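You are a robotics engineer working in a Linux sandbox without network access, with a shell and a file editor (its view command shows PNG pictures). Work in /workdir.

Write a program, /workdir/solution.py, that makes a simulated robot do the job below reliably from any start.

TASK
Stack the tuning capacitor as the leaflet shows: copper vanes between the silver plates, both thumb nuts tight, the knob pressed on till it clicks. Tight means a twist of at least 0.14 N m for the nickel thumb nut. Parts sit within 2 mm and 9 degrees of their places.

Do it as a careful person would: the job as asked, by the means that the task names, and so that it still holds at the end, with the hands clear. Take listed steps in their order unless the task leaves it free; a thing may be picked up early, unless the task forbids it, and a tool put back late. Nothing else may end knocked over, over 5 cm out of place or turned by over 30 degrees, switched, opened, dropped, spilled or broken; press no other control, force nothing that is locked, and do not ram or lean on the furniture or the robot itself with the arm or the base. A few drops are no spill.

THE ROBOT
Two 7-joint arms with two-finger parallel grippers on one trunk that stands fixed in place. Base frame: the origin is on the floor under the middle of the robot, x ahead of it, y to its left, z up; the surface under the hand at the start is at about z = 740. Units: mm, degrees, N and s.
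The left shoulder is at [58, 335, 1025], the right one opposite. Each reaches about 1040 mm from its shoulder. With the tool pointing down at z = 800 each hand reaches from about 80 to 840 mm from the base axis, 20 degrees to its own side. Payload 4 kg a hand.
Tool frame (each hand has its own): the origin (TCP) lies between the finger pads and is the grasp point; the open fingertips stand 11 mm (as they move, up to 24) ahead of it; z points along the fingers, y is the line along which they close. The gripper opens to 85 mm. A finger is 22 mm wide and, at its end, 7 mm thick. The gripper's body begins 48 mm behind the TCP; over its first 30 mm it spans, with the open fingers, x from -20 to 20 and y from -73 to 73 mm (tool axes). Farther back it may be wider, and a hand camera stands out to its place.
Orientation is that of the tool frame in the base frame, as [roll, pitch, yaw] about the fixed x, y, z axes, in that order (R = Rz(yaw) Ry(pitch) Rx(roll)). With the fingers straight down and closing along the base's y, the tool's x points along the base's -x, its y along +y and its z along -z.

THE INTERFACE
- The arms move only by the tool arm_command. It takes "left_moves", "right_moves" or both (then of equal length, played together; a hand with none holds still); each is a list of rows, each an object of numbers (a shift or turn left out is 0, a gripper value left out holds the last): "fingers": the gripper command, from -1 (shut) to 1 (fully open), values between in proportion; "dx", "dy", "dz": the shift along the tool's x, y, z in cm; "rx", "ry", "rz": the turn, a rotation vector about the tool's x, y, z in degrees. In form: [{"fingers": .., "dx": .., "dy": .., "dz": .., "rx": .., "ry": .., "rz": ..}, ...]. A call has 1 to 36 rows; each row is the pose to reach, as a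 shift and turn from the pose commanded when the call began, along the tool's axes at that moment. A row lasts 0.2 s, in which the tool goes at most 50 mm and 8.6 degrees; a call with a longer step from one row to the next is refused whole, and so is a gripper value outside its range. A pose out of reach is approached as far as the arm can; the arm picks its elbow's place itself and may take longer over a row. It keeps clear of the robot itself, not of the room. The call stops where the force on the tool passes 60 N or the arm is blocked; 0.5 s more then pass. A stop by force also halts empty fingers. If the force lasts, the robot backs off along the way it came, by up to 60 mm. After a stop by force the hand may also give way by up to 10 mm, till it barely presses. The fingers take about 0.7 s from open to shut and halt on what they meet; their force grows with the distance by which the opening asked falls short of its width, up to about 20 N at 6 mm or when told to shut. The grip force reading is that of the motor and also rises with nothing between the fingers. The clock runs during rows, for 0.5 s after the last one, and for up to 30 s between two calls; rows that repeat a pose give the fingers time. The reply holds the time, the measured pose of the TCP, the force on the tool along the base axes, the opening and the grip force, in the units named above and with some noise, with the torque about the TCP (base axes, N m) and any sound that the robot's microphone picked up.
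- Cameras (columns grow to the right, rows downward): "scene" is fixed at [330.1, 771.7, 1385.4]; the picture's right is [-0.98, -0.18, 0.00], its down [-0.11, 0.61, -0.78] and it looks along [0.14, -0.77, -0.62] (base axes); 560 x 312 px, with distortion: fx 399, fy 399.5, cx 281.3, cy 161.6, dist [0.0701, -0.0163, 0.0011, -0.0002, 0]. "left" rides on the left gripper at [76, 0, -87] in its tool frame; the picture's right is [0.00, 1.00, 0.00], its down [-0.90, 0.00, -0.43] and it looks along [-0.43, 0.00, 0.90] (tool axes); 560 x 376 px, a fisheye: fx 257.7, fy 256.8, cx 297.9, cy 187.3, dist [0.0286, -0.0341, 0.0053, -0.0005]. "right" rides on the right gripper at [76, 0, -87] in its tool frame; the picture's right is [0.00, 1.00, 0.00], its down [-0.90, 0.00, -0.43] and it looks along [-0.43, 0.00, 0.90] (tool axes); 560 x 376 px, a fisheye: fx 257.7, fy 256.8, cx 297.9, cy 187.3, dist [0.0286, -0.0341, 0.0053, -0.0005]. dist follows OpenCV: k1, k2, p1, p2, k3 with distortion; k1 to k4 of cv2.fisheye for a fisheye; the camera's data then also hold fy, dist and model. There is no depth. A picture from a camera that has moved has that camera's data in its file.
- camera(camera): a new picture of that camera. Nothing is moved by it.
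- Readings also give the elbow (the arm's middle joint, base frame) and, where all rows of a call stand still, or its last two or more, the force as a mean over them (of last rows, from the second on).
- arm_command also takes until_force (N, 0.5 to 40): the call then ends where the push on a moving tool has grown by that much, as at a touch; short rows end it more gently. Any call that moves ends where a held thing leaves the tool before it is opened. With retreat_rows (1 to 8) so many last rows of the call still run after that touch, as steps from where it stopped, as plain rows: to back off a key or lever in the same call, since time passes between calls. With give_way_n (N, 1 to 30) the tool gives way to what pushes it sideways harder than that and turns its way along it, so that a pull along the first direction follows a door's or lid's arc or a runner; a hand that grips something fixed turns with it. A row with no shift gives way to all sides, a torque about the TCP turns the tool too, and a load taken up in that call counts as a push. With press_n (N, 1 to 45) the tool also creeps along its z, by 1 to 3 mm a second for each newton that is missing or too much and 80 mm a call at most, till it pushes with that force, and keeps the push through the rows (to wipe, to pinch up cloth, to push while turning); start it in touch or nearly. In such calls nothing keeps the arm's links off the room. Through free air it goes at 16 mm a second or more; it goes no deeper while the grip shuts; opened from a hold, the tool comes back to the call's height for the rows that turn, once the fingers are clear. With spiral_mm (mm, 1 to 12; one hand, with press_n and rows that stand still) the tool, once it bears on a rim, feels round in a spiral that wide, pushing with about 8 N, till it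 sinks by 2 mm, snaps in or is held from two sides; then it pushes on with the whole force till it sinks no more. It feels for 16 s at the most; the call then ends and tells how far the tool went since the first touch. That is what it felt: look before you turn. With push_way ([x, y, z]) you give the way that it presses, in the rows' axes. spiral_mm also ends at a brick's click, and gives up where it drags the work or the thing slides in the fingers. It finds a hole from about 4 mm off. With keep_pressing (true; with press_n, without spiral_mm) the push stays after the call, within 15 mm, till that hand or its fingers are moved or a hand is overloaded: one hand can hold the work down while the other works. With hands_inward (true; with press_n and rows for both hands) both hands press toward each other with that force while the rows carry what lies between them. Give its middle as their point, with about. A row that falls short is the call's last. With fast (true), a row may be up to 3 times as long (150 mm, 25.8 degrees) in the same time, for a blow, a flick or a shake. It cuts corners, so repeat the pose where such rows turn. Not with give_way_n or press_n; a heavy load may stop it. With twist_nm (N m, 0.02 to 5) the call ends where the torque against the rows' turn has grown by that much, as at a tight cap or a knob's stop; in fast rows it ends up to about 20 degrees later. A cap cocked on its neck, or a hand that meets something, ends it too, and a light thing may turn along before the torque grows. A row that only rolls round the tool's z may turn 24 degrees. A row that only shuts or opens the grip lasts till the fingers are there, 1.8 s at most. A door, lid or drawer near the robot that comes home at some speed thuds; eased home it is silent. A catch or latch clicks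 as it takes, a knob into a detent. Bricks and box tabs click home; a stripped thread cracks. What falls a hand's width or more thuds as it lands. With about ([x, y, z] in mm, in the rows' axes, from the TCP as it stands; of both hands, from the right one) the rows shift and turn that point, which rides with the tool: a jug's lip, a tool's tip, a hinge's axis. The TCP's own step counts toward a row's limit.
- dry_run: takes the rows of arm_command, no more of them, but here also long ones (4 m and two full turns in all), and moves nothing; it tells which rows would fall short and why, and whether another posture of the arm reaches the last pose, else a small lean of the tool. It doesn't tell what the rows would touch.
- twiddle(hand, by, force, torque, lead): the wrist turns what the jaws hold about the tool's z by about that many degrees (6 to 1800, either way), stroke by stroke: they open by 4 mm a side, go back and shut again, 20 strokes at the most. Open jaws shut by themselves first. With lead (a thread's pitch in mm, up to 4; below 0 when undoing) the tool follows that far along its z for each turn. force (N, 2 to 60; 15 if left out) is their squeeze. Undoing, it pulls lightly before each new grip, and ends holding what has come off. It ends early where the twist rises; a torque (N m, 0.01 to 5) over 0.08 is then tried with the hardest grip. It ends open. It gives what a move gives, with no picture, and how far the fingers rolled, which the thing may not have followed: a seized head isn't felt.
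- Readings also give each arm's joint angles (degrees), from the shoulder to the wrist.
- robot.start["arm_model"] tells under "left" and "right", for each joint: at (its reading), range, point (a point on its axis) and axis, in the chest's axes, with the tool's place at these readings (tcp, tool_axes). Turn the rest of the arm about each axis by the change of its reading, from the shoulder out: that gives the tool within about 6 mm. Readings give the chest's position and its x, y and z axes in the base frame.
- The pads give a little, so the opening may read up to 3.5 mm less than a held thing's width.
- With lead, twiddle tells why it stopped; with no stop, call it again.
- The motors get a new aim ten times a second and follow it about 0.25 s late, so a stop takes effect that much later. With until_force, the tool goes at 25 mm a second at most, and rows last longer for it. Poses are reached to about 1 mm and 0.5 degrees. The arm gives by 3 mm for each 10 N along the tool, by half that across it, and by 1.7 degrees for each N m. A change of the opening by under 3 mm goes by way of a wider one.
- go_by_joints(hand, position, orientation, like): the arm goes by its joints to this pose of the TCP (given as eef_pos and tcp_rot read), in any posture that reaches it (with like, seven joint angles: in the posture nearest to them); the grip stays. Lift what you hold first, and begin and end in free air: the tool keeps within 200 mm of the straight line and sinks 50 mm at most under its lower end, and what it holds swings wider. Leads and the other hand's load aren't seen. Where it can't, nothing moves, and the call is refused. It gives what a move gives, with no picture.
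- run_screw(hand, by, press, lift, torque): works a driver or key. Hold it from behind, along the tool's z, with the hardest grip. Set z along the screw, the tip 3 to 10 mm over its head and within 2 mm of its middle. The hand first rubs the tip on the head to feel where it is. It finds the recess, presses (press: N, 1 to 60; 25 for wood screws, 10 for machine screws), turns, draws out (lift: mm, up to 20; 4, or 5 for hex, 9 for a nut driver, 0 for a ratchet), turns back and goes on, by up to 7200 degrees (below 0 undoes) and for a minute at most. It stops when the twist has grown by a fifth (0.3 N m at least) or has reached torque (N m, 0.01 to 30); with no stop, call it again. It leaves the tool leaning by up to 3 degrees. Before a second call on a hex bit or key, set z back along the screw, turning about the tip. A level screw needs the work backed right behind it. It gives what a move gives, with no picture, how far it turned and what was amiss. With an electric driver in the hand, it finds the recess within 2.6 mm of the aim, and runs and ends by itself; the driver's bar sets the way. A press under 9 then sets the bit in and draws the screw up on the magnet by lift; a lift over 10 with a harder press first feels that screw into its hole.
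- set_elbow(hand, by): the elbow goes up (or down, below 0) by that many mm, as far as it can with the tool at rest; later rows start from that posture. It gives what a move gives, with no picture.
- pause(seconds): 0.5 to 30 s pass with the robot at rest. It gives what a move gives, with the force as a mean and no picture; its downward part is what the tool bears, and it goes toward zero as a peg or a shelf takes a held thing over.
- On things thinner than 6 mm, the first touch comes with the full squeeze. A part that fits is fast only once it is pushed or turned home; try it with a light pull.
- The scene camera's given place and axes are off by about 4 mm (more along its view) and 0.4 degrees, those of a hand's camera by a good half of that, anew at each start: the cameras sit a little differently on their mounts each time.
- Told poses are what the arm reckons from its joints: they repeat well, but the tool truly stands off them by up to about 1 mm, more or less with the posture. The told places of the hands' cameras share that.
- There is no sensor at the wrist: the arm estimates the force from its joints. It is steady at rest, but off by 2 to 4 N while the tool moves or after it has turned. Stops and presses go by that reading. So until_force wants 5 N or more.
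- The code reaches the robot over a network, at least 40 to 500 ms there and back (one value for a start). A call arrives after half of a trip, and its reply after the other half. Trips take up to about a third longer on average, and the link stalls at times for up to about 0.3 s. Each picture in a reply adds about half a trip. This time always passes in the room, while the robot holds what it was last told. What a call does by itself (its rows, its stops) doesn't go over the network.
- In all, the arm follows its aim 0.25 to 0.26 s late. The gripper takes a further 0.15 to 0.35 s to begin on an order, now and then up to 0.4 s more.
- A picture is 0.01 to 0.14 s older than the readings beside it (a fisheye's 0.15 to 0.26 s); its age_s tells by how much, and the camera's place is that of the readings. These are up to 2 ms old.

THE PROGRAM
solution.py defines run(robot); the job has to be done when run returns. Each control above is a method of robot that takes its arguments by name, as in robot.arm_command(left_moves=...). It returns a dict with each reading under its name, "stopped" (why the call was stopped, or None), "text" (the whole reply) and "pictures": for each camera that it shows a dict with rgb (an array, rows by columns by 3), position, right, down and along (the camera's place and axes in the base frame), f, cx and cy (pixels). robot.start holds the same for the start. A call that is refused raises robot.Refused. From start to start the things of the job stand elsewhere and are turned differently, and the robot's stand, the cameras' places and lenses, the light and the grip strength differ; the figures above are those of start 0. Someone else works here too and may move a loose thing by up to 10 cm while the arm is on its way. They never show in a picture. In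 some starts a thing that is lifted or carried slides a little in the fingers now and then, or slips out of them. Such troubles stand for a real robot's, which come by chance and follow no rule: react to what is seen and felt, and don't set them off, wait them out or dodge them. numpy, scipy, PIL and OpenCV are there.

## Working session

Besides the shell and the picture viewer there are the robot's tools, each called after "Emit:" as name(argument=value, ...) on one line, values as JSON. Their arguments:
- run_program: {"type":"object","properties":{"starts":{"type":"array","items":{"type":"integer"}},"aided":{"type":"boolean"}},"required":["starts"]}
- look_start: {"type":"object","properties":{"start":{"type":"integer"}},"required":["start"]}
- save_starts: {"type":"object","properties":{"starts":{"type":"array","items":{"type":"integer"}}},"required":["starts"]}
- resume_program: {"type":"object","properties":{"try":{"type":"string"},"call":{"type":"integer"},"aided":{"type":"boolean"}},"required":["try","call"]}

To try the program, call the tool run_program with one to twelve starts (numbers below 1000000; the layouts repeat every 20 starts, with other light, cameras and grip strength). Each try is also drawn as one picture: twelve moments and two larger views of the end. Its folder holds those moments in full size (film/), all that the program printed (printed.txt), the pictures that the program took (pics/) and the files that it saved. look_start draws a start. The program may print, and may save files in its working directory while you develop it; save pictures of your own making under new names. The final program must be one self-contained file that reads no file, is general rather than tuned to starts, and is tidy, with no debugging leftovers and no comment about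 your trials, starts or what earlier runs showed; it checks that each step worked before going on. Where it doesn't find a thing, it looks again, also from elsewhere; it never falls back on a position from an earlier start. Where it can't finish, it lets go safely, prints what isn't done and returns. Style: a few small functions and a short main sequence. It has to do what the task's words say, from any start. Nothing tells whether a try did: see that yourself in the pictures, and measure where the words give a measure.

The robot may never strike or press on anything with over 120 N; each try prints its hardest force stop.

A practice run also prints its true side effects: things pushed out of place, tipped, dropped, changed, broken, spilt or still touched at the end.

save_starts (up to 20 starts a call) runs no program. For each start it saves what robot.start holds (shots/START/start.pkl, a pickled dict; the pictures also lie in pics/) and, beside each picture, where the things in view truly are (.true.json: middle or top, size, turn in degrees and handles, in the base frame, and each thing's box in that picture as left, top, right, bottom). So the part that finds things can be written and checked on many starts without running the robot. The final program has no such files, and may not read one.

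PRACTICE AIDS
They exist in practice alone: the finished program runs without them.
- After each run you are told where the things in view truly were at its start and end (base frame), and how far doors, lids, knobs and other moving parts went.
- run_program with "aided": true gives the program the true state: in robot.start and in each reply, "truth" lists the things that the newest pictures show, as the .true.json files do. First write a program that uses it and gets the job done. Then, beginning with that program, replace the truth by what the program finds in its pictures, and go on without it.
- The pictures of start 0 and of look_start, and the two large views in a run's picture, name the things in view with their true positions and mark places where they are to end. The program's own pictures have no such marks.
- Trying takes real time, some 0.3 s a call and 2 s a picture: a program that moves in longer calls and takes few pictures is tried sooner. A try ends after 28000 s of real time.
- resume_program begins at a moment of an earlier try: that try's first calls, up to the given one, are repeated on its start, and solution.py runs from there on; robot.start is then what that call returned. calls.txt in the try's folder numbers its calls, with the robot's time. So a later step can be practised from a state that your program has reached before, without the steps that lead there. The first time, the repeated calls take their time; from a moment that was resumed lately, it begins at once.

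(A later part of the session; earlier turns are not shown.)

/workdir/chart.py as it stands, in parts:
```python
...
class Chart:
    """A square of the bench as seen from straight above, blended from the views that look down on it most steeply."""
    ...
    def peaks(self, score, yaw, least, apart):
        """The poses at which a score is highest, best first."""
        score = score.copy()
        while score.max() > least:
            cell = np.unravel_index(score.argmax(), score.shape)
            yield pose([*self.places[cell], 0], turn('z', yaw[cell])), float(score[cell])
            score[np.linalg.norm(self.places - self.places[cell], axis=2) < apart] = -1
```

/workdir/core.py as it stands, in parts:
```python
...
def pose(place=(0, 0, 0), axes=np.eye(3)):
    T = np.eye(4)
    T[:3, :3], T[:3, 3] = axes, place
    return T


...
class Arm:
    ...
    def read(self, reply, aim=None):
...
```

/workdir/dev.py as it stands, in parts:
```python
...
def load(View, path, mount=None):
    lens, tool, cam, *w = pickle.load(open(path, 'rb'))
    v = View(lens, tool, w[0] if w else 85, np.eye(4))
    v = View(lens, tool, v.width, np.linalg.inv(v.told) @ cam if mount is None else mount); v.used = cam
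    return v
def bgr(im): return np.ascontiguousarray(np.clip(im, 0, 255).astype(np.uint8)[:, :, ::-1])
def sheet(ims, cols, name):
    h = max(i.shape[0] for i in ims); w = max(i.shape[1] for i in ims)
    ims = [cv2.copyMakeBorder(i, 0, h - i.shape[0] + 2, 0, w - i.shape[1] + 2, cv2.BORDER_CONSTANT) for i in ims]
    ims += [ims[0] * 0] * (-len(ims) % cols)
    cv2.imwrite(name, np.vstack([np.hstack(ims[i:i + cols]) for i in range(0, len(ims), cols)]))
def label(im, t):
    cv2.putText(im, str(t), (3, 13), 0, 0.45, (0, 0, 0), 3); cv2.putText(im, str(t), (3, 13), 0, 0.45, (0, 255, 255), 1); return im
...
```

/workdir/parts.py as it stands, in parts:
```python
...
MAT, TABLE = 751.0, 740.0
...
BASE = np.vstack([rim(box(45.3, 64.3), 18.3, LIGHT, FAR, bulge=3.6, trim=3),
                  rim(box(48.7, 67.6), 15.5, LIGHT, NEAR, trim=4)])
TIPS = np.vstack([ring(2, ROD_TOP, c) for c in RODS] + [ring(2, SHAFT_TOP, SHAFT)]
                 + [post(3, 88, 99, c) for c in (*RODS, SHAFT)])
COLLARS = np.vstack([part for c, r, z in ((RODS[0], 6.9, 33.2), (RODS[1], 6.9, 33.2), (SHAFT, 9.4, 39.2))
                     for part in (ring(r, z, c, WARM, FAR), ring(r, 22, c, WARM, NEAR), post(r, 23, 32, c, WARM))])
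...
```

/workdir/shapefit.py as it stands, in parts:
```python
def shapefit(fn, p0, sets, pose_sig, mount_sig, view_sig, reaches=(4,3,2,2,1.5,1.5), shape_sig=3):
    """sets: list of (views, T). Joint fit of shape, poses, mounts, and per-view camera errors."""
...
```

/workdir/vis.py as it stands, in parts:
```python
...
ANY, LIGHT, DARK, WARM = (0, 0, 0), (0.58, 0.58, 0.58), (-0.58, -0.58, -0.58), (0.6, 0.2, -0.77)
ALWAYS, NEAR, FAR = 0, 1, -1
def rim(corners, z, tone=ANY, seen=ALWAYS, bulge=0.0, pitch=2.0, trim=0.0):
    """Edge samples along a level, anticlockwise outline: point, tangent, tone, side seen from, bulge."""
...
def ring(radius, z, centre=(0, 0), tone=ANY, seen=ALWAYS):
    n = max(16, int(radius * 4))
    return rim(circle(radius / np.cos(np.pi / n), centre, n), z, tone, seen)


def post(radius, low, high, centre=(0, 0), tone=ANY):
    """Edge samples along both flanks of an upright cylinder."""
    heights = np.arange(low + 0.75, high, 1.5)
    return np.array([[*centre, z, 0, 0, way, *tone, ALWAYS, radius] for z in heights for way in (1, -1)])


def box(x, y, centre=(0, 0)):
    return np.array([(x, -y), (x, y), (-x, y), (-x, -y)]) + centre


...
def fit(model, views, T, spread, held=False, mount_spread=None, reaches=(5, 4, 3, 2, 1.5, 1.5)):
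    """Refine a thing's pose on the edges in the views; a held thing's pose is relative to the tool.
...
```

Emit:
run_program(starts=[2,3,6,9,10,13,14,15,16,18])

```text
start 2: the program ran to its end; ended at 46 s after 22 calls; force stops 0; side effects: none; picture: runs/012_start2/film.png
truly, at the start (base frame, mm): capacitor frame middle [456.0, 85.0, 802.0], turned -90.0 degrees; fixed plate middle [325.0, 280.0, 761.0], turned -90.0 degrees; brass spacer middle [234.0, 320.0, 746.0], turned -29.0 degrees; brass spacer middle [577.0, -10.0, 756.0], turned -160.0 degrees; copper moving vane middle [326.0, -120.0, 757.0], turned -90.0 degrees; fixed plate middle [395.0, 280.0, 761.0], turned -90.0 degrees; brass spacer middle [239.0, -71.0, 745.0], turned -27.0 degrees; brass spacer middle [272.0, 205.0, 756.0], turned -109.0 degrees; copper moving vane middle [414.0, -120.0, 757.0], turned -90.0 degrees; fixed plate middle [465.0, 280.0, 761.0], turned -90.0 degrees; brass spacer middle [466.0, 183.0, 756.0], turned -34.0 degrees; brass spacer middle [525.0, -53.0, 756.0], turned 66.0 degrees; copper moving vane middle [502.0, -120.0, 757.0], turned -90.0 degrees; fixed plate middle [535.0, 280.0, 761.0], turned -90.0 degrees; brass spacer middle [257.0, 274.0, 746.0], turned -71.0 degrees; brass spacer middle [545.0, -23.0, 756.0], turned 87.0 degrees
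truly, at the end (base frame, mm): capacitor frame middle [456.0, 85.0, 802.0], turned -90.0 degrees; fixed plate middle [325.0, 280.0, 761.0], turned -90.0 degrees; brass spacer middle [234.0, 320.0, 746.0], turned -29.0 degrees; brass spacer middle [577.0, -10.0, 756.0], turned -160.0 degrees; copper moving vane middle [326.0, -120.0, 757.0], turned -90.0 degrees; fixed plate middle [395.0, 280.0, 761.0], turned -90.0 degrees; brass spacer middle [239.0, -71.0, 745.0], turned -27.0 degrees; brass spacer middle [272.0, 205.0, 756.0], turned -109.0 degrees; copper moving vane middle [414.0, -120.0, 757.0], turned -90.0 degrees; fixed plate middle [465.0, 280.0, 761.0], turned -90.0 degrees; brass spacer middle [466.0, 183.0, 756.0], turned -34.0 degrees; brass spacer middle [525.0, -53.0, 756.0], turned 66.0 degrees; copper moving vane middle [502.0, -120.0, 757.0], turned -90.0 degrees; fixed plate middle [535.0, 280.0, 761.0], turned -90.0 degrees; brass spacer middle [257.0, 274.0, 746.0], turned -71.0 degrees; brass spacer middle [545.0, -23.0, 756.0], turned 87.0 degrees

start 3: the program ran to its end; ended at 45 s after 22 calls; force stops 0; side effects: none; picture: runs/012_start3/film.png
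truly, at the start (base frame, mm): capacitor frame middle [456.0, 85.0, 802.0], turned -90.0 degrees; fixed plate middle [325.0, 280.0, 761.0], turned -90.0 degrees; brass spacer middle [516.0, -14.0, 756.0], turned 147.0 degrees; brass spacer middle [542.0, 173.0, 756.0], turned -77.0 degrees; copper moving vane middle [318.0, -126.0, 757.0], turned 26.0 degrees; fixed plate middle [395.0, 280.0, 761.0], turned -90.0 degrees; brass spacer middle [258.0, 61.0, 745.0], turned -4.0 degrees; brass spacer middle [304.0, 7.0, 756.0], turned 79.0 degrees; copper moving vane middle [414.0, -120.0, 757.0], turned -90.0 degrees; fixed plate middle [465.0, 280.0, 761.0], turned -90.0 degrees; brass spacer middle [242.0, -50.0, 745.0], turned 48.0 degrees; brass spacer middle [365.0, 202.0, 756.0], turned -149.0 degrees; copper moving vane middle [502.0, -120.0, 757.0], turned -90.0 degrees; fixed plate middle [535.0, 280.0, 761.0], turned -90.0 degrees; brass spacer middle [549.0, -45.0, 756.0], turned 10.0 degrees; brass spacer middle [452.0, 190.0, 756.0], turned 27.0 degrees
truly, at the end (base frame, mm): capacitor frame middle [456.0, 85.0, 802.0], turned -90.0 degrees; fixed plate middle [325.0, 280.0, 761.0], turned -90.0 degrees; brass spacer middle [516.0, -14.0, 756.0], turned 147.0 degrees; brass spacer middle [542.0, 173.0, 756.0], turned -77.0 degrees; copper moving vane middle [318.0, -126.0, 757.0], turned 26.0 degrees; fixed plate middle [395.0, 280.0, 761.0], turned -90.0 degrees; brass spacer middle [258.0, 61.0, 745.0], turned -4.0 degrees; brass spacer middle [304.0, 7.0, 756.0], turned 79.0 degrees; copper moving vane middle [414.0, -120.0, 757.0], turned -90.0 degrees; fixed plate middle [465.0, 280.0, 761.0], turned -90.0 degrees; brass spacer middle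 [242.0, -50.0, 745.0], turned 48.0 degrees; brass spacer middle [365.0, 202.0, 756.0], turned -149.0 degrees; copper moving vane middle [502.0, -120.0, 757.0], turned -90.0 degrees; fixed plate middle [535.0, 280.0, 761.0], turned -90.0 degrees; brass spacer middle [549.0, -45.0, 756.0], turned 10.0 degrees; brass spacer middle [452.0, 190.0, 756.0], turned 27.0 degrees

start 6: the program ran to its end; ended at 46 s after 22 calls; force stops 0; side effects: none; picture: runs/012_start6/film.png
truly, at the start (base frame, mm): capacitor frame middle [506.0, 85.0, 802.0], turned -90.0 degrees; fixed plate middle [375.0, 280.0, 761.0], turned -90.0 degrees; brass spacer middle [611.0, 2.0, 756.0], turned -9.0 degrees; brass spacer middle [431.0, 197.0, 756.0], turned -178.0 degrees; copper moving vane middle [376.0, -120.0, 757.0], turned -90.0 degrees; fixed plate middle [445.0, 280.0, 761.0], turned -90.0 degrees; brass spacer middle [416.0, 23.0, 756.0], turned 40.0 degrees; brass spacer middle [644.0, 174.0, 756.0], turned -98.0 degrees; copper moving vane middle [464.0, -120.0, 757.0], turned -90.0 degrees; fixed plate middle [515.0, 280.0, 761.0], turned -90.0 degrees; brass spacer middle [663.0, -62.0, 745.0], turned 4.0 degrees; brass spacer middle [305.0, -160.0, 745.0], turned 107.0 degrees; copper moving vane middle [552.0, -120.0, 757.0], turned -90.0 degrees; fixed plate middle [585.0, 280.0, 761.0], turned -90.0 degrees; brass spacer middle [285.0, 69.0, 746.0], turned 54.0 degrees; brass spacer middle [306.0, -83.0, 745.0], turned 15.0 degrees
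truly, at the end (base frame, mm): capacitor frame middle [506.0, 85.0, 802.0], turned -90.0 degrees; fixed plate middle [375.0, 280.0, 761.0], turned -90.0 degrees; brass spacer middle [611.0, 2.0, 756.0], turned -9.0 degrees; brass spacer middle [431.0, 197.0, 756.0], turned -178.0 degrees; copper moving vane middle [376.0, -120.0, 757.0], turned -90.0 degrees; fixed plate middle [445.0, 280.0, 761.0], turned -90.0 degrees; brass spacer middle [416.0, 23.0, 756.0], turned 40.0 degrees; brass spacer middle [644.0, 174.0, 756.0], turned -98.0 degrees; copper moving vane middle [464.0, -120.0, 757.0], turned -90.0 degrees; fixed plate middle [515.0, 280.0, 761.0], turned -90.0 degrees; brass spacer middle [663.0, -62.0, 745.0], turned 4.0 degrees; brass spacer middle [305.0, -160.0, 745.0], turned 107.0 degrees; copper moving vane middle [552.0, -120.0, 757.0], turned -90.0 degrees; fixed plate middle [585.0, 280.0, 761.0], turned -90.0 degrees; brass spacer middle [285.0, 69.0, 746.0], turned 54.0 degrees; brass spacer middle [306.0, -83.0, 745.0], turned 15.0 degrees

start 9: the program ran to its end; ended at 48 s after 22 calls; force stops 0; side effects: none; picture: runs/012_start9/film.png
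truly, at the start (base frame, mm): capacitor frame middle [561.0, 138.0, 802.0], turned -91.0 degrees; fixed plate middle [432.0, 334.0, 761.0], turned -91.0 degrees; brass spacer middle [447.0, 173.0, 756.0], turned 71.0 degrees; brass spacer middle [574.0, 230.0, 756.0], turned -5.0 degrees; copper moving vane middle [419.0, -62.0, 757.0], turned 25.0 degrees; fixed plate middle [502.0, 333.0, 761.0], turned -91.0 degrees; brass spacer middle [360.0, 28.0, 746.0], turned -97.0 degrees; brass spacer middle [746.0, 341.0, 746.0], turned 91.0 degrees; copper moving vane middle [518.0, -67.0, 757.0], turned -91.0 degrees; fixed plate middle [572.0, 333.0, 761.0], turned -91.0 degrees; brass spacer middle [344.0, 270.0, 745.0], turned -153.0 degrees; brass spacer middle [357.0, 160.0, 745.0], turned 116.0 degrees; copper moving vane middle [606.0, -68.0, 757.0], turned -91.0 degrees; fixed plate middle [642.0, 332.0, 761.0], turned -91.0 degrees; brass spacer middle [506.0, 25.0, 756.0], turned -101.0 degrees; brass spacer middle [689.0, 288.0, 756.0], turned 53.0 degrees
truly, at the end (base frame, mm): capacitor frame middle [561.0, 138.0, 802.0], turned -91.0 degrees; fixed plate middle [432.0, 334.0, 761.0], turned -91.0 degrees; brass spacer middle [447.0, 173.0, 756.0], turned 71.0 degrees; brass spacer middle [574.0, 230.0, 756.0], turned -5.0 degrees; copper moving vane middle [419.0, -62.0, 757.0], turned 25.0 degrees; fixed plate middle [502.0, 333.0, 761.0], turned -91.0 degrees; brass spacer middle [360.0, 28.0, 746.0], turned -97.0 degrees; brass spacer middle [746.0, 341.0, 746.0], turned 91.0 degrees; copper moving vane middle [518.0, -67.0, 757.0], turned -91.0 degrees; fixed plate middle [572.0, 333.0, 761.0], turned -91.0 degrees; brass spacer middle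 [344.0, 270.0, 745.0], turned -153.0 degrees; brass spacer middle [357.0, 160.0, 745.0], turned 116.0 degrees; copper moving vane middle [606.0, -68.0, 757.0], turned -91.0 degrees; fixed plate middle [642.0, 332.0, 761.0], turned -91.0 degrees; brass spacer middle [506.0, 25.0, 756.0], turned -101.0 degrees; brass spacer middle [689.0, 288.0, 756.0], turned 53.0 degrees

start 10: the program ran to its end; ended at 43 s after 22 calls; force stops 0; side effects: none; picture: runs/012_start10/film.png
truly, at the start (base frame, mm): capacitor frame middle [556.0, 35.0, 802.0], turned -90.0 degrees; fixed plate middle [425.0, 230.0, 761.0], turned -90.0 degrees; brass spacer middle [726.0, 85.0, 745.0], turned 89.0 degrees; brass spacer middle [377.0, 280.0, 756.0], turned 127.0 degrees; copper moving vane middle [405.0, -154.0, 757.0], turned 92.0 degrees; fixed plate middle [495.0, 230.0, 761.0], turned -90.0 degrees; brass spacer middle [341.0, 95.0, 745.0], turned -62.0 degrees; brass spacer middle [408.0, 41.0, 756.0], turned 57.0 degrees; copper moving vane middle [514.0, -170.0, 757.0], turned -90.0 degrees; fixed plate middle [565.0, 230.0, 761.0], turned -90.0 degrees; brass spacer middle [343.0, 309.0, 745.0], turned 88.0 degrees; brass spacer middle [731.0, -107.0, 746.0], turned -11.0 degrees; copper moving vane middle [602.0, -170.0, 757.0], turned -90.0 degrees; fixed plate middle [635.0, 230.0, 761.0], turned -90.0 degrees; brass spacer middle [384.0, 213.0, 756.0], turned -174.0 degrees; brass spacer middle [444.0, 117.0, 756.0], turned -33.0 degrees
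truly, at the end (base frame, mm): capacitor frame middle [556.0, 35.0, 802.0], turned -90.0 degrees; fixed plate middle [425.0, 230.0, 761.0], turned -90.0 degrees; brass spacer middle [726.0, 85.0, 745.0], turned 89.0 degrees; brass spacer middle [377.0, 280.0, 756.0], turned 127.0 degrees; copper moving vane middle [405.0, -154.0, 757.0], turned 92.0 degrees; fixed plate middle [495.0, 230.0, 761.0], turned -90.0 degrees; brass spacer middle [341.0, 95.0, 745.0], turned -62.0 degrees; brass spacer middle [408.0, 41.0, 756.0], turned 57.0 degrees; copper moving vane middle [514.0, -170.0, 757.0], turned -90.0 degrees; fixed plate middle [565.0, 230.0, 761.0], turned -90.0 degrees; brass spacer middle [343.0, 309.0, 745.0], turned 88.0 degrees; brass spacer middle [731.0, -107.0, 746.0], turned -11.0 degrees; copper moving vane middle [602.0, -170.0, 757.0], turned -90.0 degrees; fixed plate middle [635.0, 230.0, 761.0], turned -90.0 degrees; brass spacer middle [384.0, 213.0, 756.0], turned -174.0 degrees; brass spacer middle [444.0, 117.0, 756.0], turned -33.0 degrees

start 13: the program ran to its end; ended at 45 s after 22 calls; force stops 0; side effects: none; picture: runs/012_start13/film.png
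truly, at the start (base frame, mm): capacitor frame middle [381.0, 80.0, 802.0], turned 93.0 degrees; fixed plate middle [325.0, 280.0, 761.0], turned -90.0 degrees; brass spacer middle [483.0, 130.0, 756.0], turned 103.0 degrees; brass spacer middle [257.0, 169.0, 745.0], turned -118.0 degrees; copper moving vane middle [333.0, -118.0, 757.0], turned 60.0 degrees; fixed plate middle [395.0, 280.0, 761.0], turned -90.0 degrees; brass spacer middle [551.0, -4.0, 756.0], turned 6.0 degrees; brass spacer middle [274.0, 354.0, 756.0], turned 62.0 degrees; copper moving vane middle [414.0, -120.0, 757.0], turned -90.0 degrees; fixed plate middle [465.0, 280.0, 761.0], turned -90.0 degrees; brass spacer middle [259.0, -46.0, 745.0], turned -2.0 degrees; brass spacer middle [410.0, -31.0, 756.0], turned 106.0 degrees; copper moving vane middle [502.0, -120.0, 757.0], turned -90.0 degrees; fixed plate middle [535.0, 280.0, 761.0], turned -90.0 degrees; brass spacer middle [489.0, 198.0, 756.0], turned 5.0 degrees; brass spacer middle [236.0, -151.0, 745.0], turned -168.0 degrees
truly, at the end (base frame, mm): capacitor frame middle [381.0, 80.0, 802.0], turned 93.0 degrees; fixed plate middle [325.0, 280.0, 761.0], turned -90.0 degrees; brass spacer middle [483.0, 130.0, 756.0], turned 103.0 degrees; brass spacer middle [257.0, 169.0, 745.0], turned -118.0 degrees; copper moving vane middle [333.0, -118.0, 757.0], turned 60.0 degrees; fixed plate middle [395.0, 280.0, 761.0], turned -90.0 degrees; brass spacer middle [551.0, -4.0, 756.0], turned 6.0 degrees; brass spacer middle [274.0, 354.0, 756.0], turned 62.0 degrees; copper moving vane middle [414.0, -120.0, 757.0], turned -90.0 degrees; fixed plate middle [465.0, 280.0, 761.0], turned -90.0 degrees; brass spacer middle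 [410.0, -31.0, 756.0], turned 106.0 degrees; copper moving vane middle [502.0, -120.0, 757.0], turned -90.0 degrees; fixed plate middle [535.0, 280.0, 761.0], turned -90.0 degrees; brass spacer middle [489.0, 198.0, 756.0], turned 5.0 degrees; brass spacer middle [236.0, -151.0, 745.0], turned -168.0 degrees; top plate middle [567.0, 98.0, 762.0], turned 49.0 degrees

start 14: the program ran to its end; ended at 46 s after 22 calls; force stops 0; side effects: none; picture: runs/012_start14/film.png
truly, at the start (base frame, mm): capacitor frame middle [506.0, 135.0, 802.0], turned -90.0 degrees; fixed plate middle [375.0, 330.0, 761.0], turned -90.0 degrees; brass spacer middle [598.0, 48.0, 756.0], turned -124.0 degrees; brass spacer middle [528.0, 250.0, 756.0], turned -153.0 degrees; copper moving vane middle [376.0, -70.0, 757.0], turned -90.0 degrees; fixed plate middle [445.0, 330.0, 761.0], turned -90.0 degrees; brass spacer middle [657.0, 236.0, 746.0], turned 90.0 degrees; brass spacer middle [627.0, 275.0, 756.0], turned -77.0 degrees; copper moving vane middle [464.0, -70.0, 757.0], turned -90.0 degrees; fixed plate middle [515.0, 330.0, 761.0], turned -90.0 degrees; brass spacer middle [617.0, -64.0, 756.0], turned -110.0 degrees; brass spacer middle [330.0, 332.0, 756.0], turned -150.0 degrees; copper moving vane middle [552.0, -70.0, 757.0], turned -90.0 degrees; fixed plate middle [585.0, 330.0, 761.0], turned -90.0 degrees; brass spacer middle [330.0, -72.0, 756.0], turned -107.0 degrees; brass spacer middle [300.0, 309.0, 745.0], turned 38.0 degrees
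truly, at the end (base frame, mm): capacitor frame middle [506.0, 135.0, 802.0], turned -90.0 degrees; fixed plate middle [375.0, 330.0, 761.0], turned -90.0 degrees; brass spacer middle [598.0, 48.0, 756.0], turned -124.0 degrees; brass spacer middle [528.0, 250.0, 756.0], turned -153.0 degrees; copper moving vane middle [376.0, -70.0, 757.0], turned -90.0 degrees; fixed plate middle [445.0, 330.0, 761.0], turned -90.0 degrees; brass spacer middle [657.0, 236.0, 746.0], turned 90.0 degrees; brass spacer middle [627.0, 275.0, 756.0], turned -77.0 degrees; copper moving vane middle [464.0, -70.0, 757.0], turned -90.0 degrees; fixed plate middle [515.0, 330.0, 761.0], turned -90.0 degrees; brass spacer middle [617.0, -64.0, 756.0], turned -110.0 degrees; brass spacer middle [330.0, 332.0, 756.0], turned -150.0 degrees; copper moving vane middle [552.0, -70.0, 757.0], turned -90.0 degrees; fixed plate middle [585.0, 330.0, 761.0], turned -90.0 degrees; brass spacer middle [330.0, -72.0, 756.0], turned -107.0 degrees; brass spacer middle [300.0, 309.0, 745.0], turned 38.0 degrees

start 15: the program ran to its end; ended at 46 s after 22 calls; force stops 0; side effects: none; picture: runs/012_start15/film.png
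truly, at the start (base frame, mm): capacitor frame middle [456.0, 35.0, 802.0], turned -90.0 degrees; fixed plate middle [325.0, 230.0, 761.0], turned -90.0 degrees; brass spacer middle [479.0, 328.0, 746.0], turned -154.0 degrees; brass spacer middle [238.0, 80.0, 745.0], turned -97.0 degrees; copper moving vane middle [326.0, -170.0, 757.0], turned -90.0 degrees; fixed plate middle [395.0, 230.0, 761.0], turned -90.0 degrees; brass spacer middle [370.0, 313.0, 756.0], turned 170.0 degrees; brass spacer middle [612.0, 254.0, 745.0], turned -177.0 degrees; copper moving vane middle [414.0, -170.0, 757.0], turned -90.0 degrees; fixed plate middle [465.0, 230.0, 761.0], turned -90.0 degrees; brass spacer middle [551.0, 131.0, 756.0], turned -74.0 degrees; brass spacer middle [272.0, 138.0, 756.0], turned 75.0 degrees; copper moving vane middle [502.0, -170.0, 757.0], turned -90.0 degrees; fixed plate middle [535.0, 230.0, 761.0], turned -90.0 degrees; brass spacer middle [236.0, -152.0, 745.0], turned 27.0 degrees; brass spacer middle [561.0, -151.0, 756.0], turned 18.0 degrees
truly, at the end (base frame, mm): capacitor frame middle [456.0, 35.0, 802.0], turned -90.0 degrees; fixed plate middle [325.0, 230.0, 761.0], turned -90.0 degrees; brass spacer middle [479.0, 328.0, 746.0], turned -154.0 degrees; copper moving vane middle [326.0, -170.0, 757.0], turned -90.0 degrees; fixed plate middle [395.0, 230.0, 761.0], turned -90.0 degrees; brass spacer middle [370.0, 313.0, 756.0], turned 170.0 degrees; brass spacer middle [612.0, 254.0, 745.0], turned -177.0 degrees; copper moving vane middle [414.0, -170.0, 757.0], turned -90.0 degrees; fixed plate middle [465.0, 230.0, 761.0], turned -90.0 degrees; brass spacer middle [551.0, 131.0, 756.0], turned -74.0 degrees; brass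 spacer middle [272.0, 138.0, 756.0], turned 75.0 degrees; copper moving vane middle [502.0, -170.0, 757.0], turned -90.0 degrees; fixed plate middle [535.0, 230.0, 761.0], turned -90.0 degrees; brass spacer middle [561.0, -151.0, 756.0], turned 18.0 degrees; top plate middle [553.0, 35.0, 764.0], turned -90.0 degrees; nickel thumb nut middle [290.0, -87.0, 757.0], turned 126.0 degrees

start 16: the program ran to its end; ended at 51 s after 22 calls; force stops 0; side effects: none; picture: runs/012_start16/film.png
truly, at the start (base frame, mm): capacitor frame middle [423.0, 104.0, 802.0], turned -8.0 degrees; fixed plate middle [375.0, 280.0, 761.0], turned -90.0 degrees; brass spacer middle [526.0, 179.0, 756.0], turned 129.0 degrees; brass spacer middle [680.0, 164.0, 746.0], turned 162.0 degrees; copper moving vane middle [376.0, -120.0, 757.0], turned -90.0 degrees; fixed plate middle [445.0, 280.0, 761.0], turned -90.0 degrees; brass spacer middle [323.0, 165.0, 756.0], turned -107.0 degrees; brass spacer middle [691.0, 80.0, 746.0], turned -81.0 degrees; copper moving vane middle [464.0, -120.0, 757.0], turned -90.0 degrees; fixed plate middle [515.0, 280.0, 761.0], turned -90.0 degrees; brass spacer middle [577.0, 199.0, 756.0], turned -167.0 degrees; brass spacer middle [289.0, 169.0, 745.0], turned 25.0 degrees; copper moving vane middle [552.0, -120.0, 757.0], turned -90.0 degrees; fixed plate middle [585.0, 280.0, 761.0], turned -90.0 degrees; brass spacer middle [583.0, -28.0, 756.0], turned 76.0 degrees; brass spacer middle [289.0, -55.0, 745.0], turned -115.0 degrees
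truly, at the end (base frame, mm): capacitor frame middle [423.0, 104.0, 802.0], turned -8.0 degrees; fixed plate middle [375.0, 280.0, 761.0], turned -90.0 degrees; brass spacer middle [526.0, 179.0, 756.0], turned 129.0 degrees; brass spacer middle [680.0, 164.0, 746.0], turned 162.0 degrees; copper moving vane middle [376.0, -120.0, 757.0], turned -90.0 degrees; fixed plate middle [445.0, 280.0, 761.0], turned -90.0 degrees; brass spacer middle [323.0, 165.0, 756.0], turned -107.0 degrees; brass spacer middle [691.0, 80.0, 746.0], turned -81.0 degrees; copper moving vane middle [464.0, -120.0, 757.0], turned -90.0 degrees; fixed plate middle [515.0, 280.0, 761.0], turned -90.0 degrees; brass spacer middle [577.0, 199.0, 756.0], turned -167.0 degrees; brass spacer middle [289.0, 169.0, 745.0], turned 25.0 degrees; copper moving vane middle [552.0, -120.0, 757.0], turned -90.0 degrees; fixed plate middle [585.0, 280.0, 761.0], turned -90.0 degrees; brass spacer middle [583.0, -28.0, 756.0], turned 76.0 degrees; brass spacer middle [289.0, -55.0, 745.0], turned -115.0 degrees

start 18: the program ran to its end; ended at 52 s after 22 calls; force stops 0; side effects: none; picture: runs/012_start18/film.png
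truly, at the start (base frame, mm): capacitor frame middle [525.0, 91.0, 802.0], turned -163.0 degrees; fixed plate middle [525.0, 280.0, 761.0], turned -90.0 degrees; brass spacer middle [473.0, 230.0, 756.0], turned -1.0 degrees; brass spacer middle [782.0, 192.0, 756.0], turned 127.0 degrees; copper moving vane middle [526.0, -120.0, 757.0], turned -90.0 degrees; fixed plate middle [595.0, 280.0, 761.0], turned -90.0 degrees; brass spacer middle [462.0, 260.0, 746.0], turned -61.0 degrees; brass spacer middle [808.0, 149.0, 745.0], turned 6.0 degrees; copper moving vane middle [614.0, -120.0, 757.0], turned -90.0 degrees; fixed plate middle [665.0, 280.0, 761.0], turned -90.0 degrees; brass spacer middle [640.0, 176.0, 756.0], turned -86.0 degrees; brass spacer middle [743.0, -52.0, 756.0], turned 140.0 degrees; copper moving vane middle [702.0, -120.0, 757.0], turned -90.0 degrees; fixed plate middle [735.0, 280.0, 761.0], turned -90.0 degrees; brass spacer middle [441.0, -73.0, 745.0], turned 54.0 degrees; brass spacer middle [448.0, 327.0, 745.0], turned 16.0 degrees
truly, at the end (base frame, mm): capacitor frame middle [525.0, 91.0, 802.0], turned -163.0 degrees; fixed plate middle [525.0, 280.0, 761.0], turned -90.0 degrees; brass spacer middle [473.0, 230.0, 756.0], turned -1.0 degrees; brass spacer middle [782.0, 192.0, 756.0], turned 127.0 degrees; copper moving vane middle [526.0, -120.0, 757.0], turned -90.0 degrees; fixed plate middle [595.0, 280.0, 761.0], turned -90.0 degrees; brass spacer middle [462.0, 260.0, 746.0], turned -61.0 degrees; brass spacer middle [808.0, 149.0, 745.0], turned 6.0 degrees; copper moving vane middle [614.0, -120.0, 757.0], turned -90.0 degrees; fixed plate middle [665.0, 280.0, 761.0], turned -90.0 degrees; brass spacer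 middle [640.0, 176.0, 756.0], turned -86.0 degrees; brass spacer middle [743.0, -52.0, 756.0], turned 140.0 degrees; copper moving vane middle [702.0, -120.0, 757.0], turned -90.0 degrees; fixed plate middle [735.0, 280.0, 761.0], turned -90.0 degrees; brass spacer middle [441.0, -73.0, 745.0], turned 54.0 degrees; brass spacer middle [448.0, 327.0, 745.0], turned 16.0 degrees
```

```bash
cd /workdir; cat runs/012_start18/log.txt runs/012_start2/log.txt | cut -c1-120; cat > t10.py <<'E'
import pickle,time,glob,sys
from dev import *
for f in 'core vis parts chart'.split(): exec(open(f+'.py').read())
C={0:(435,85),6:(485,85),7:(435,35),9:(541,137),10:(535,35),11:(428,42),12:(435,35),14:(485,135),15:(435,35),16:(485,85),17:(435,-15),18:(635,85)}
ims=[]
for s in map(int,sys.argv[1:]):
    vs=[load(View,f) for f in sorted(glob.glob(f'runs/012_start{s}/*sv.pkl'))]
    t=time.time(); c=Chart(vs,C.get(s,(435,85)),370,MAT+6,1.0); print(time.time()-t)
    ims.append(label(np.ascontiguousarray(bgr(c.rgb)[100:640][::-1,::-1]),s))
sheet(ims,2,'v/p1.png')
E
python t10.py 2 3 13 15 14 18
```

```text
[638.  86.   0.   0.   0.   0.] 0.5527634024620056
[487.11 276.   930.  ] [  8.6  15.3   0.1 114.7   3.5  35.4 -11.1] 28.1
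[487.11  86.   930.  ] [ 35.6  23.4   1.1 101.8  11.6  42.9 -42.2] 32.7
[ 487.11 -104.    930.  ] [ 51.2  39.1   0.2  73.7  13.3  58.2 -57.1] 37.0
[695.21 -93.8  930.  ] [ 37.1  66.7  -0.5  16.4   9.3  85.  -37. ] 42.5
[707.11  86.   930.  ] [ 23.   48.1   0.   56.1   6.4  62.2 -25.2] 47.3
[707.11 276.   930.  ] [ 4.7 41.2 -0.9 69.8  2.2 54.2 -6.2] 51.3
[434.  86.   0.   0.   0.   0.] 0.6510288715362549
[292.41 267.2  930.  ] [ 22.   -9.3   0.1 141.4   9.8  34.3 -29.2] 27.9
[283.11  86.   930.  ] [ 57.5   7.2  -1.9 125.4  19.8  41.5 -73.6] 32.2
[ 283.11 -104.    930.  ] [ 70.9  27.2  -1.   95.5  18.3  53.8 -82.3] 35.7
[ 503.11 -104.    930.  ] [ 49.3  40.5  -1.2  71.1  14.2  59.3 -56.5] 39.1
[503.11  86.   930.  ] [ 33.6  24.9  -0.1  99.4  11.9  43.7 -41.5] 42.4
[503.11 276.   930.  ] [  6.8  17.2  -1.8 111.7   4.5  36.6 -11.6] 45.9
0.4551520347595215
0.43704652786254883
0.38402843475341797
0.3865475654602051
0.35141777992248535
0.36031436920166016
```

View /workdir/v/p1.png

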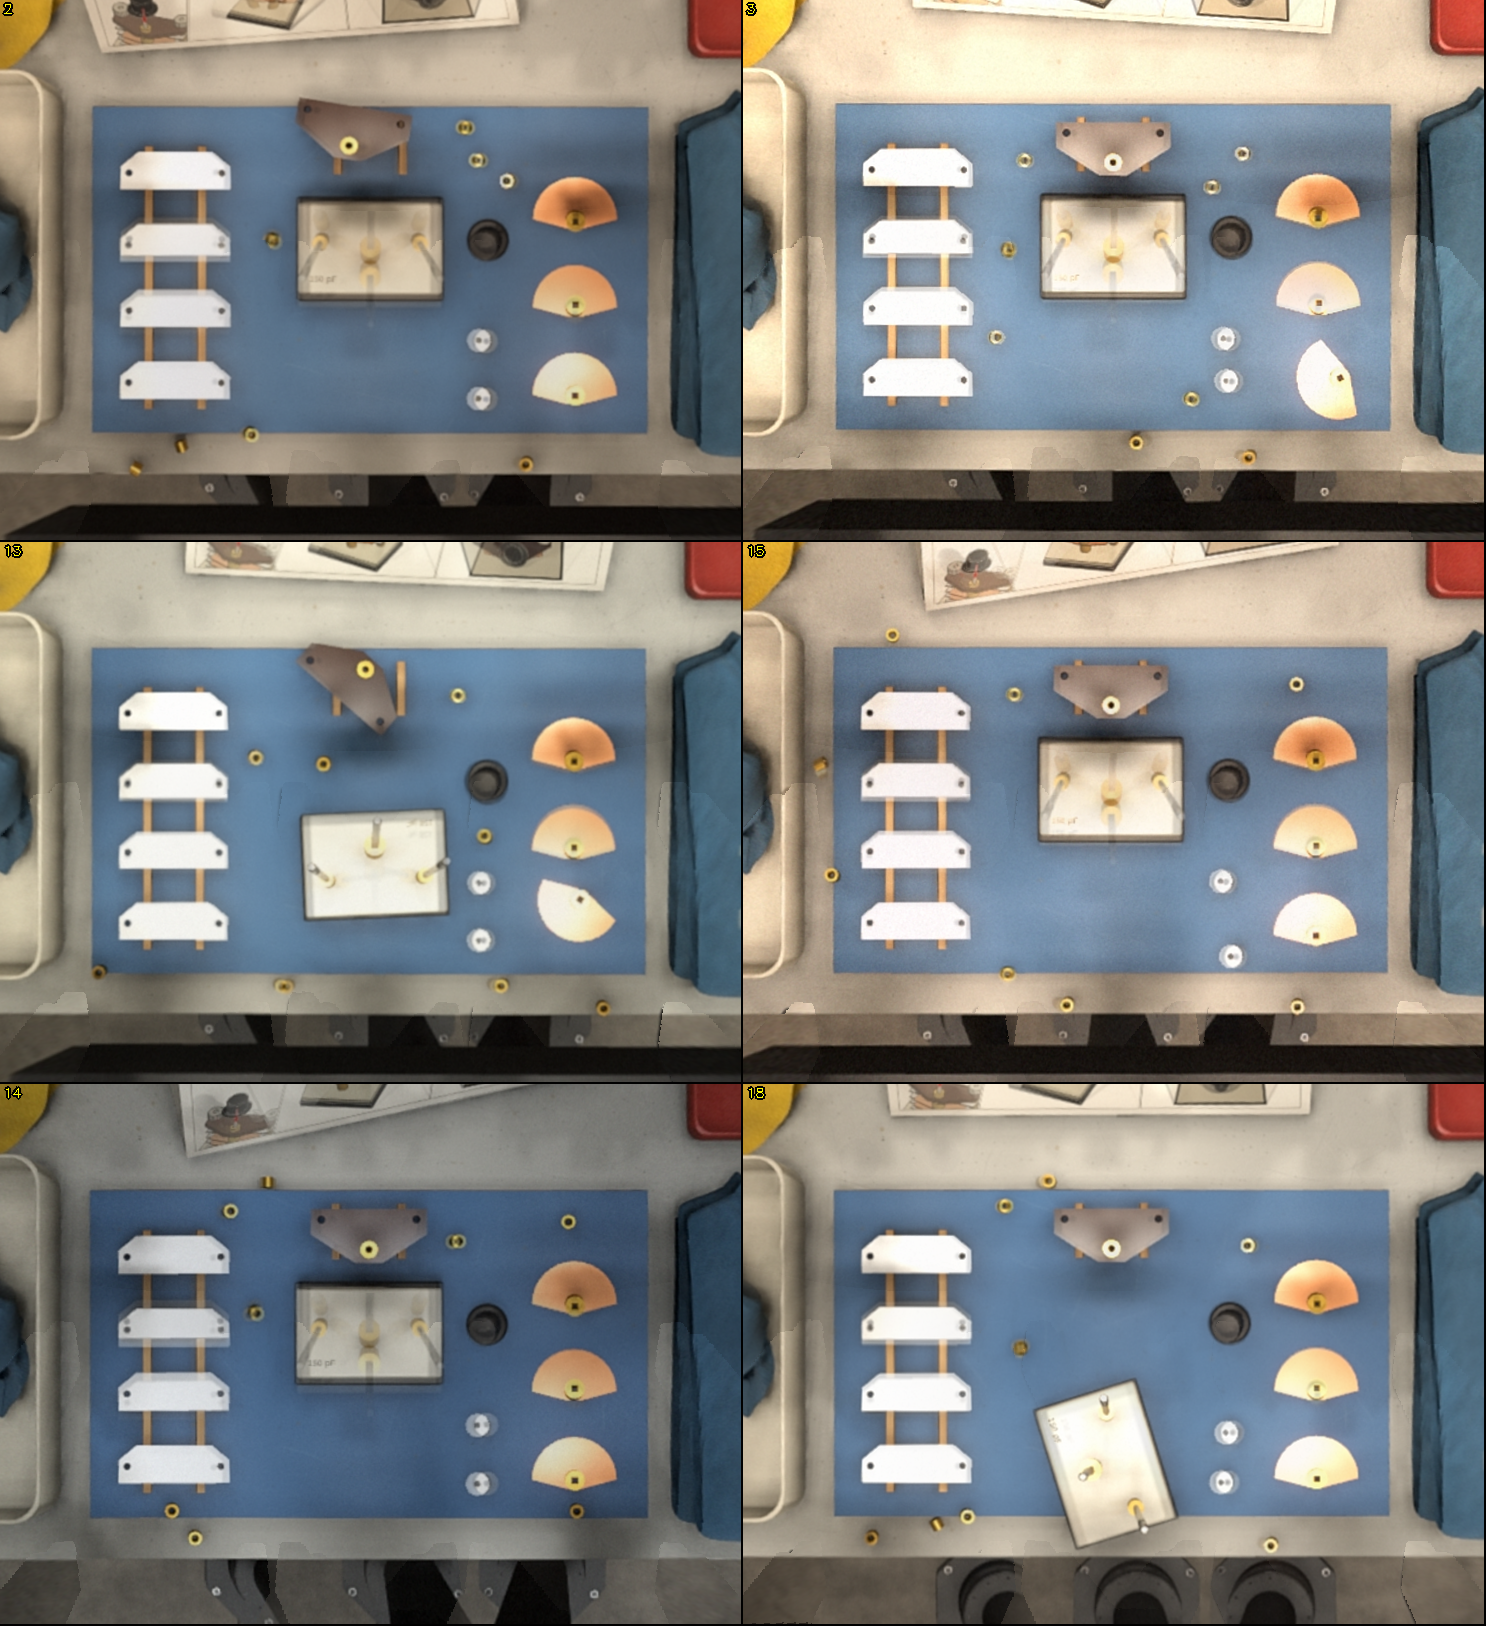

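```bash
cd /workdir
cat shapefit.py | head -40; python - <<'E'
import json,glob
for s,n in ((13,'top plate'),(2,'top plate'),(15,'nickel thumb nut'),(0,'skirted knob'),(14,'brass spacer'),(0,'blue job board')):
    for f in glob.glob(f'/workdir/shots/{s}/**/*.true.json',recursive=True):
        for t in json.load(open(f))['things']:
            if t['name']==n and (n!='brass spacer' or t['tilt']): print(s,t)
E
```

```text
def shapefit(fn, p0, sets, pose_sig, mount_sig, view_sig, reaches=(4,3,2,2,1.5,1.5), shape_sig=3):
    """sets: list of (views, T). Joint fit of shape, poses, mounts, and per-view camera errors."""
    names=list(p0); p=np.array([p0[k] for k in names],float)+np.random.RandomState(0).uniform(0.02,0.04,len(names)); ns=len(p)
    nv=sum(len(v) for v,_ in sets)
    sig=np.r_[np.full(ns,shape_sig),np.tile(np.r_[pose_sig,mount_sig],len(sets)),np.tile(view_sig,nv)]+1e-5
    x=np.zeros(len(sig)); base=[[v.camera.copy() for v in vs] for vs,_ in sets]
    for reach in reaches:
        H=np.diag(sig**-2.0); g=x/sig**2; k=0; allr=[]
        m=fn(**dict(zip(names,p+x[:ns])))
        ms=[]
        for i in range(ns):
            for e in (0.01,-0.01):
                q=p+x[:ns]; q[i]+=e; mm=fn(**dict(zip(names,q)))
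                if mm.shape==m.shape: break
            ms.append((mm,e))
        for si,(vs,T) in enumerate(sets):
            o=ns+12*si
            for vi,v in enumerate(vs):
                ov=ns+12*len(sets)+6*k; k+=1
                idx=np.r_[np.arange(o,o+12),np.arange(ov,ov+6)]
                cam=lambda y: base[si][vi]@nudge(y[6:12])@nudge(y[12:18])
                y=x[idx]; v.camera=cam(y); TT=T@nudge(y[:6])
                pts,n,f,c,ok=find_edges(v,m,TT,reach)
                if len(c)==0: continue
                def P(mm):
                    s=inv(TT)[:3]@np.r_[v.camera[:3,3],1]-mm[ok,:3]; sw=np.cross(mm[ok,3:6],s); sw/=np.linalg.norm(sw,axis=1)[:,None]
                    return mm[ok,:3]+mm[ok,10:11]*sw
                res=lambda y,pp: np.sum(n*(v.project(carry(T@nudge(y[:6]),pp),cam(y))-f),1)
                r=res(y,pts)
                J=np.array([(res(y,P(mm))-r)/e for mm,e in ms]+[(res(y+0.01*np.eye(18)[j],pts)-r)/0.01 for j in range(18)]).T
                w=np.clip((c-4)/16,0,1)/(1+(r/(0.45*reach))**2)**2
                ii=np.r_[np.arange(ns),idx]
                H[np.ix_(ii,ii)]+=J.T@(J*w[:,None]); g[ii]+=J.T@(w*r); allr.append(r[c>10])
        x-=np.linalg.solve(H,g)
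    allr=np.concatenate(allr)
    print({k:round(float(a),2) for k,a in zip(names,p+x[:ns])},'medres',np.median(np.abs(allr)).round(3))
    out=[]
    for si,(vs,T) in enumerate(sets):
        o=ns+12*si; out.append(T@nudge(x[o:o+6])); print('  pose',twist(out[-1]),'mount',x[o+6:o+12])
    return dict(zip(names,p+x[:ns])),out,x[ns+12*len(sets):].reshape(-1,6)
14 {'name': 'brass spacer', 'centre': [657.0, 236.0, 746.0], 'size': [13.0, 13.0, 10.0], 'yaw': 90.0, 'tilt': 90, 'foot_top_z': [738.0, 754.0], 'box': [176, 203, 184, 209]}
14 {'name': 'brass spacer', 'centre': [657.0, 236.0, 746.0], 'size': [13.0, 13.0, 10.0], 'yaw': 90.0, 'tilt': 90, 'foot_top_z': [738.0, 754.0], 'box': [507, 215, 513, 221]}
14 {'name': 'brass spacer', 'centre': [657.0, 236.0, 746.0], 'size': [13.0, 13.0, 10.0], 'yaw': 90.0, 'tilt': 90, 'foot_top_z': [738.0, 754.0]}
```

```bash
cd /workdir && cat > t11.py <<'E'
import pickle,time,glob,sys
from dev import *
for f in 'core vis parts chart shapefit'.split(): exec(open(f+'.py').read())
L=lambda pat:[load(View,f) for f in sorted(glob.glob(pat))]
def knob(r1,z1,r2,z2,r0): return np.vstack([ring(r0,0,tone=ANY,seen=NEAR),ring(r1,z1,seen=FAR),ring(r1,z1,seen=NEAR),ring(r2,z2)])
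vs=L('runs/011_start0/00[123]*.pkl')
shapefit(knob,dict(r1=21,z1=3.5,r2=14.4,z2=20,r0=21),[(vs,pose([465,-33,751]))],[1,1,0,0,0,0],[0]*6,[.1,.1,.1,.02,.02,.02])
def nut(r,z,h,r0): return np.vstack([ring(r,z),ring(h,z,tone=DARK),ring(r0,0,seen=NEAR),post(r0,1,11)])
for run,pat in (('010','00[678]'),('009','0[45][901]_nut')):
  vs=L(f'runs/{run}_start0/{pat}*.pkl')
  shapefit(nut,dict(r=10.9,z=13,h=3.05,r0=11),[(vs,pose([363,-27,751]))],[1,1,0,0,0,0],[0]*6,[.1,.1,.1,.02,.02,.02])
def sp(r,z,h,r0): return np.vstack([ring(r,z),ring(h,z,tone=DARK),ring(r0,0,seen=NEAR),post(r0,1,9)])
for pat,p in (('00[123]',(339,199)),('0[01][890]_spacer_[abc].',(287,88)),('0[34][890]_spacer_[abc].',(276,-106))):
  vs=L(f'runs/007_start0/{pat}*pkl')
  shapefit(sp,dict(r=6.6,z=10,h=3.7,r0=6.5),[(vs,pose([*p,751]))],[1,1,0,0,0,0],[0]*6,[.1,.1,.1,.02,.02,.02])
C={0:(435,85),6:(485,85),7:(435,35),9:(541,137),10:(535,35),11:(428,42),12:(435,35),14:(485,135),15:(435,35),16:(485,85),17:(435,-15),18:(635,85)}
FR={2:(456,85,0),3:(456,85,0),6:(506,85,0),10:(556,35,0),14:(506,135,0),15:(456,35,0)}
for s,f in FR.items():
    vs=L(f'runs/012_start{s}/*sv.pkl')
    F,sh=fit(np.vstack([BASE,TIPS,COLLARS]),vs,pose([*f[:2],MAT]),[.01,.01,.01,0,0,.01],mount_spread=[3,3,3,.3,.3,.3],reaches=(6,5,4,3,3,2,1.5,1.5))
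    def mat(a,b): return rim(box(a,b),0,tone=(-0.77,0,0.64),pitch=6,trim=4)
    shapefit(mat,dict(a=163,b=278),[(vs,pose([*C.get(s,(435,85)),751]))],[2,2,0,0,0,.3],[0]*6,[.3,.3,.3,.05,.05,.05],reaches=(5,4,3,2,2,1.5))
E
python t11.py
```

```text
{'r1': 20.97, 'z1': 0.72, 'r2': 14.69, 'z2': 18.54, 'r0': 20.76} medres 0.156
  pose [464.99 -32.99 751.    -0.     0.    -0.  ] mount [ 0.  0. -0.  0. -0.  0.]
{'r': 10.96, 'z': 14.38, 'h': 3.02, 'r0': 10.6} medres 0.142
  pose [363.25 -26.99 751.     0.     0.     0.  ] mount [ 0.  0.  0. -0. -0.  0.]
{'r': 10.99, 'z': 14.1, 'h': 3.02, 'r0': 10.57} medres 0.145
  pose [363.06 -26.95 751.     0.     0.     0.  ] mount [ 0.  0.  0. -0. -0.  0.]
{'r': 6.6, 'z': 10.72, 'h': 3.57, 'r0': 6.07} medres 0.256
  pose [339.29 199.06 751.    -0.     0.     0.  ] mount [-0. -0.  0. -0. -0.  0.]
{'r': 6.61, 'z': 10.81, 'h': 3.8, 'r0': 6.2} medres 0.187
  pose [287.13  87.99 751.    -0.     0.    -0.  ] mount [-0. -0.  0.  0. -0.  0.]
{'r': 6.58, 'z': 10.74, 'h': 3.79, 'r0': 6.19} medres 0.214
  pose [ 276.   -106.15  751.     -0.      0.     -0.  ] mount [-0. -0.  0.  0.  0.  0.]
{'a': 163.61, 'b': 278.92} medres 0.091
  pose [435.01  85.01 751.     0.     0.    -0.11] mount [-0. -0.  0.  0.  0. -0.]
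{'a': 164.14, 'b': 279.48} medres 0.088
  pose [435.    85.03 751.     0.    -0.    -0.03] mount [ 0. -0.  0.  0.  0.  0.]
{'a': 163.88, 'b': 279.49} medres 0.08
  pose [485.21  85.2  751.    -0.     0.    -0.02] mount [ 0. -0.  0.  0. -0.  0.]
{'a': 163.95, 'b': 279.55} medres 0.08
  pose [535.11  35.15 751.    -0.     0.    -0.01] mount [ 0. -0.  0.  0. -0.  0.]
{'a': 163.92, 'b': 279.49} medres 0.106
  pose [485.13 135.12 751.     0.    -0.     0.03] mount [ 0. -0.  0.  0.  0.  0.]
{'a': 163.87, 'b': 279.29} medres 0.09
  pose [435.24  35.02 751.     0.     0.     0.03] mount [ 0. -0.  0.  0.  0. -0.]
```

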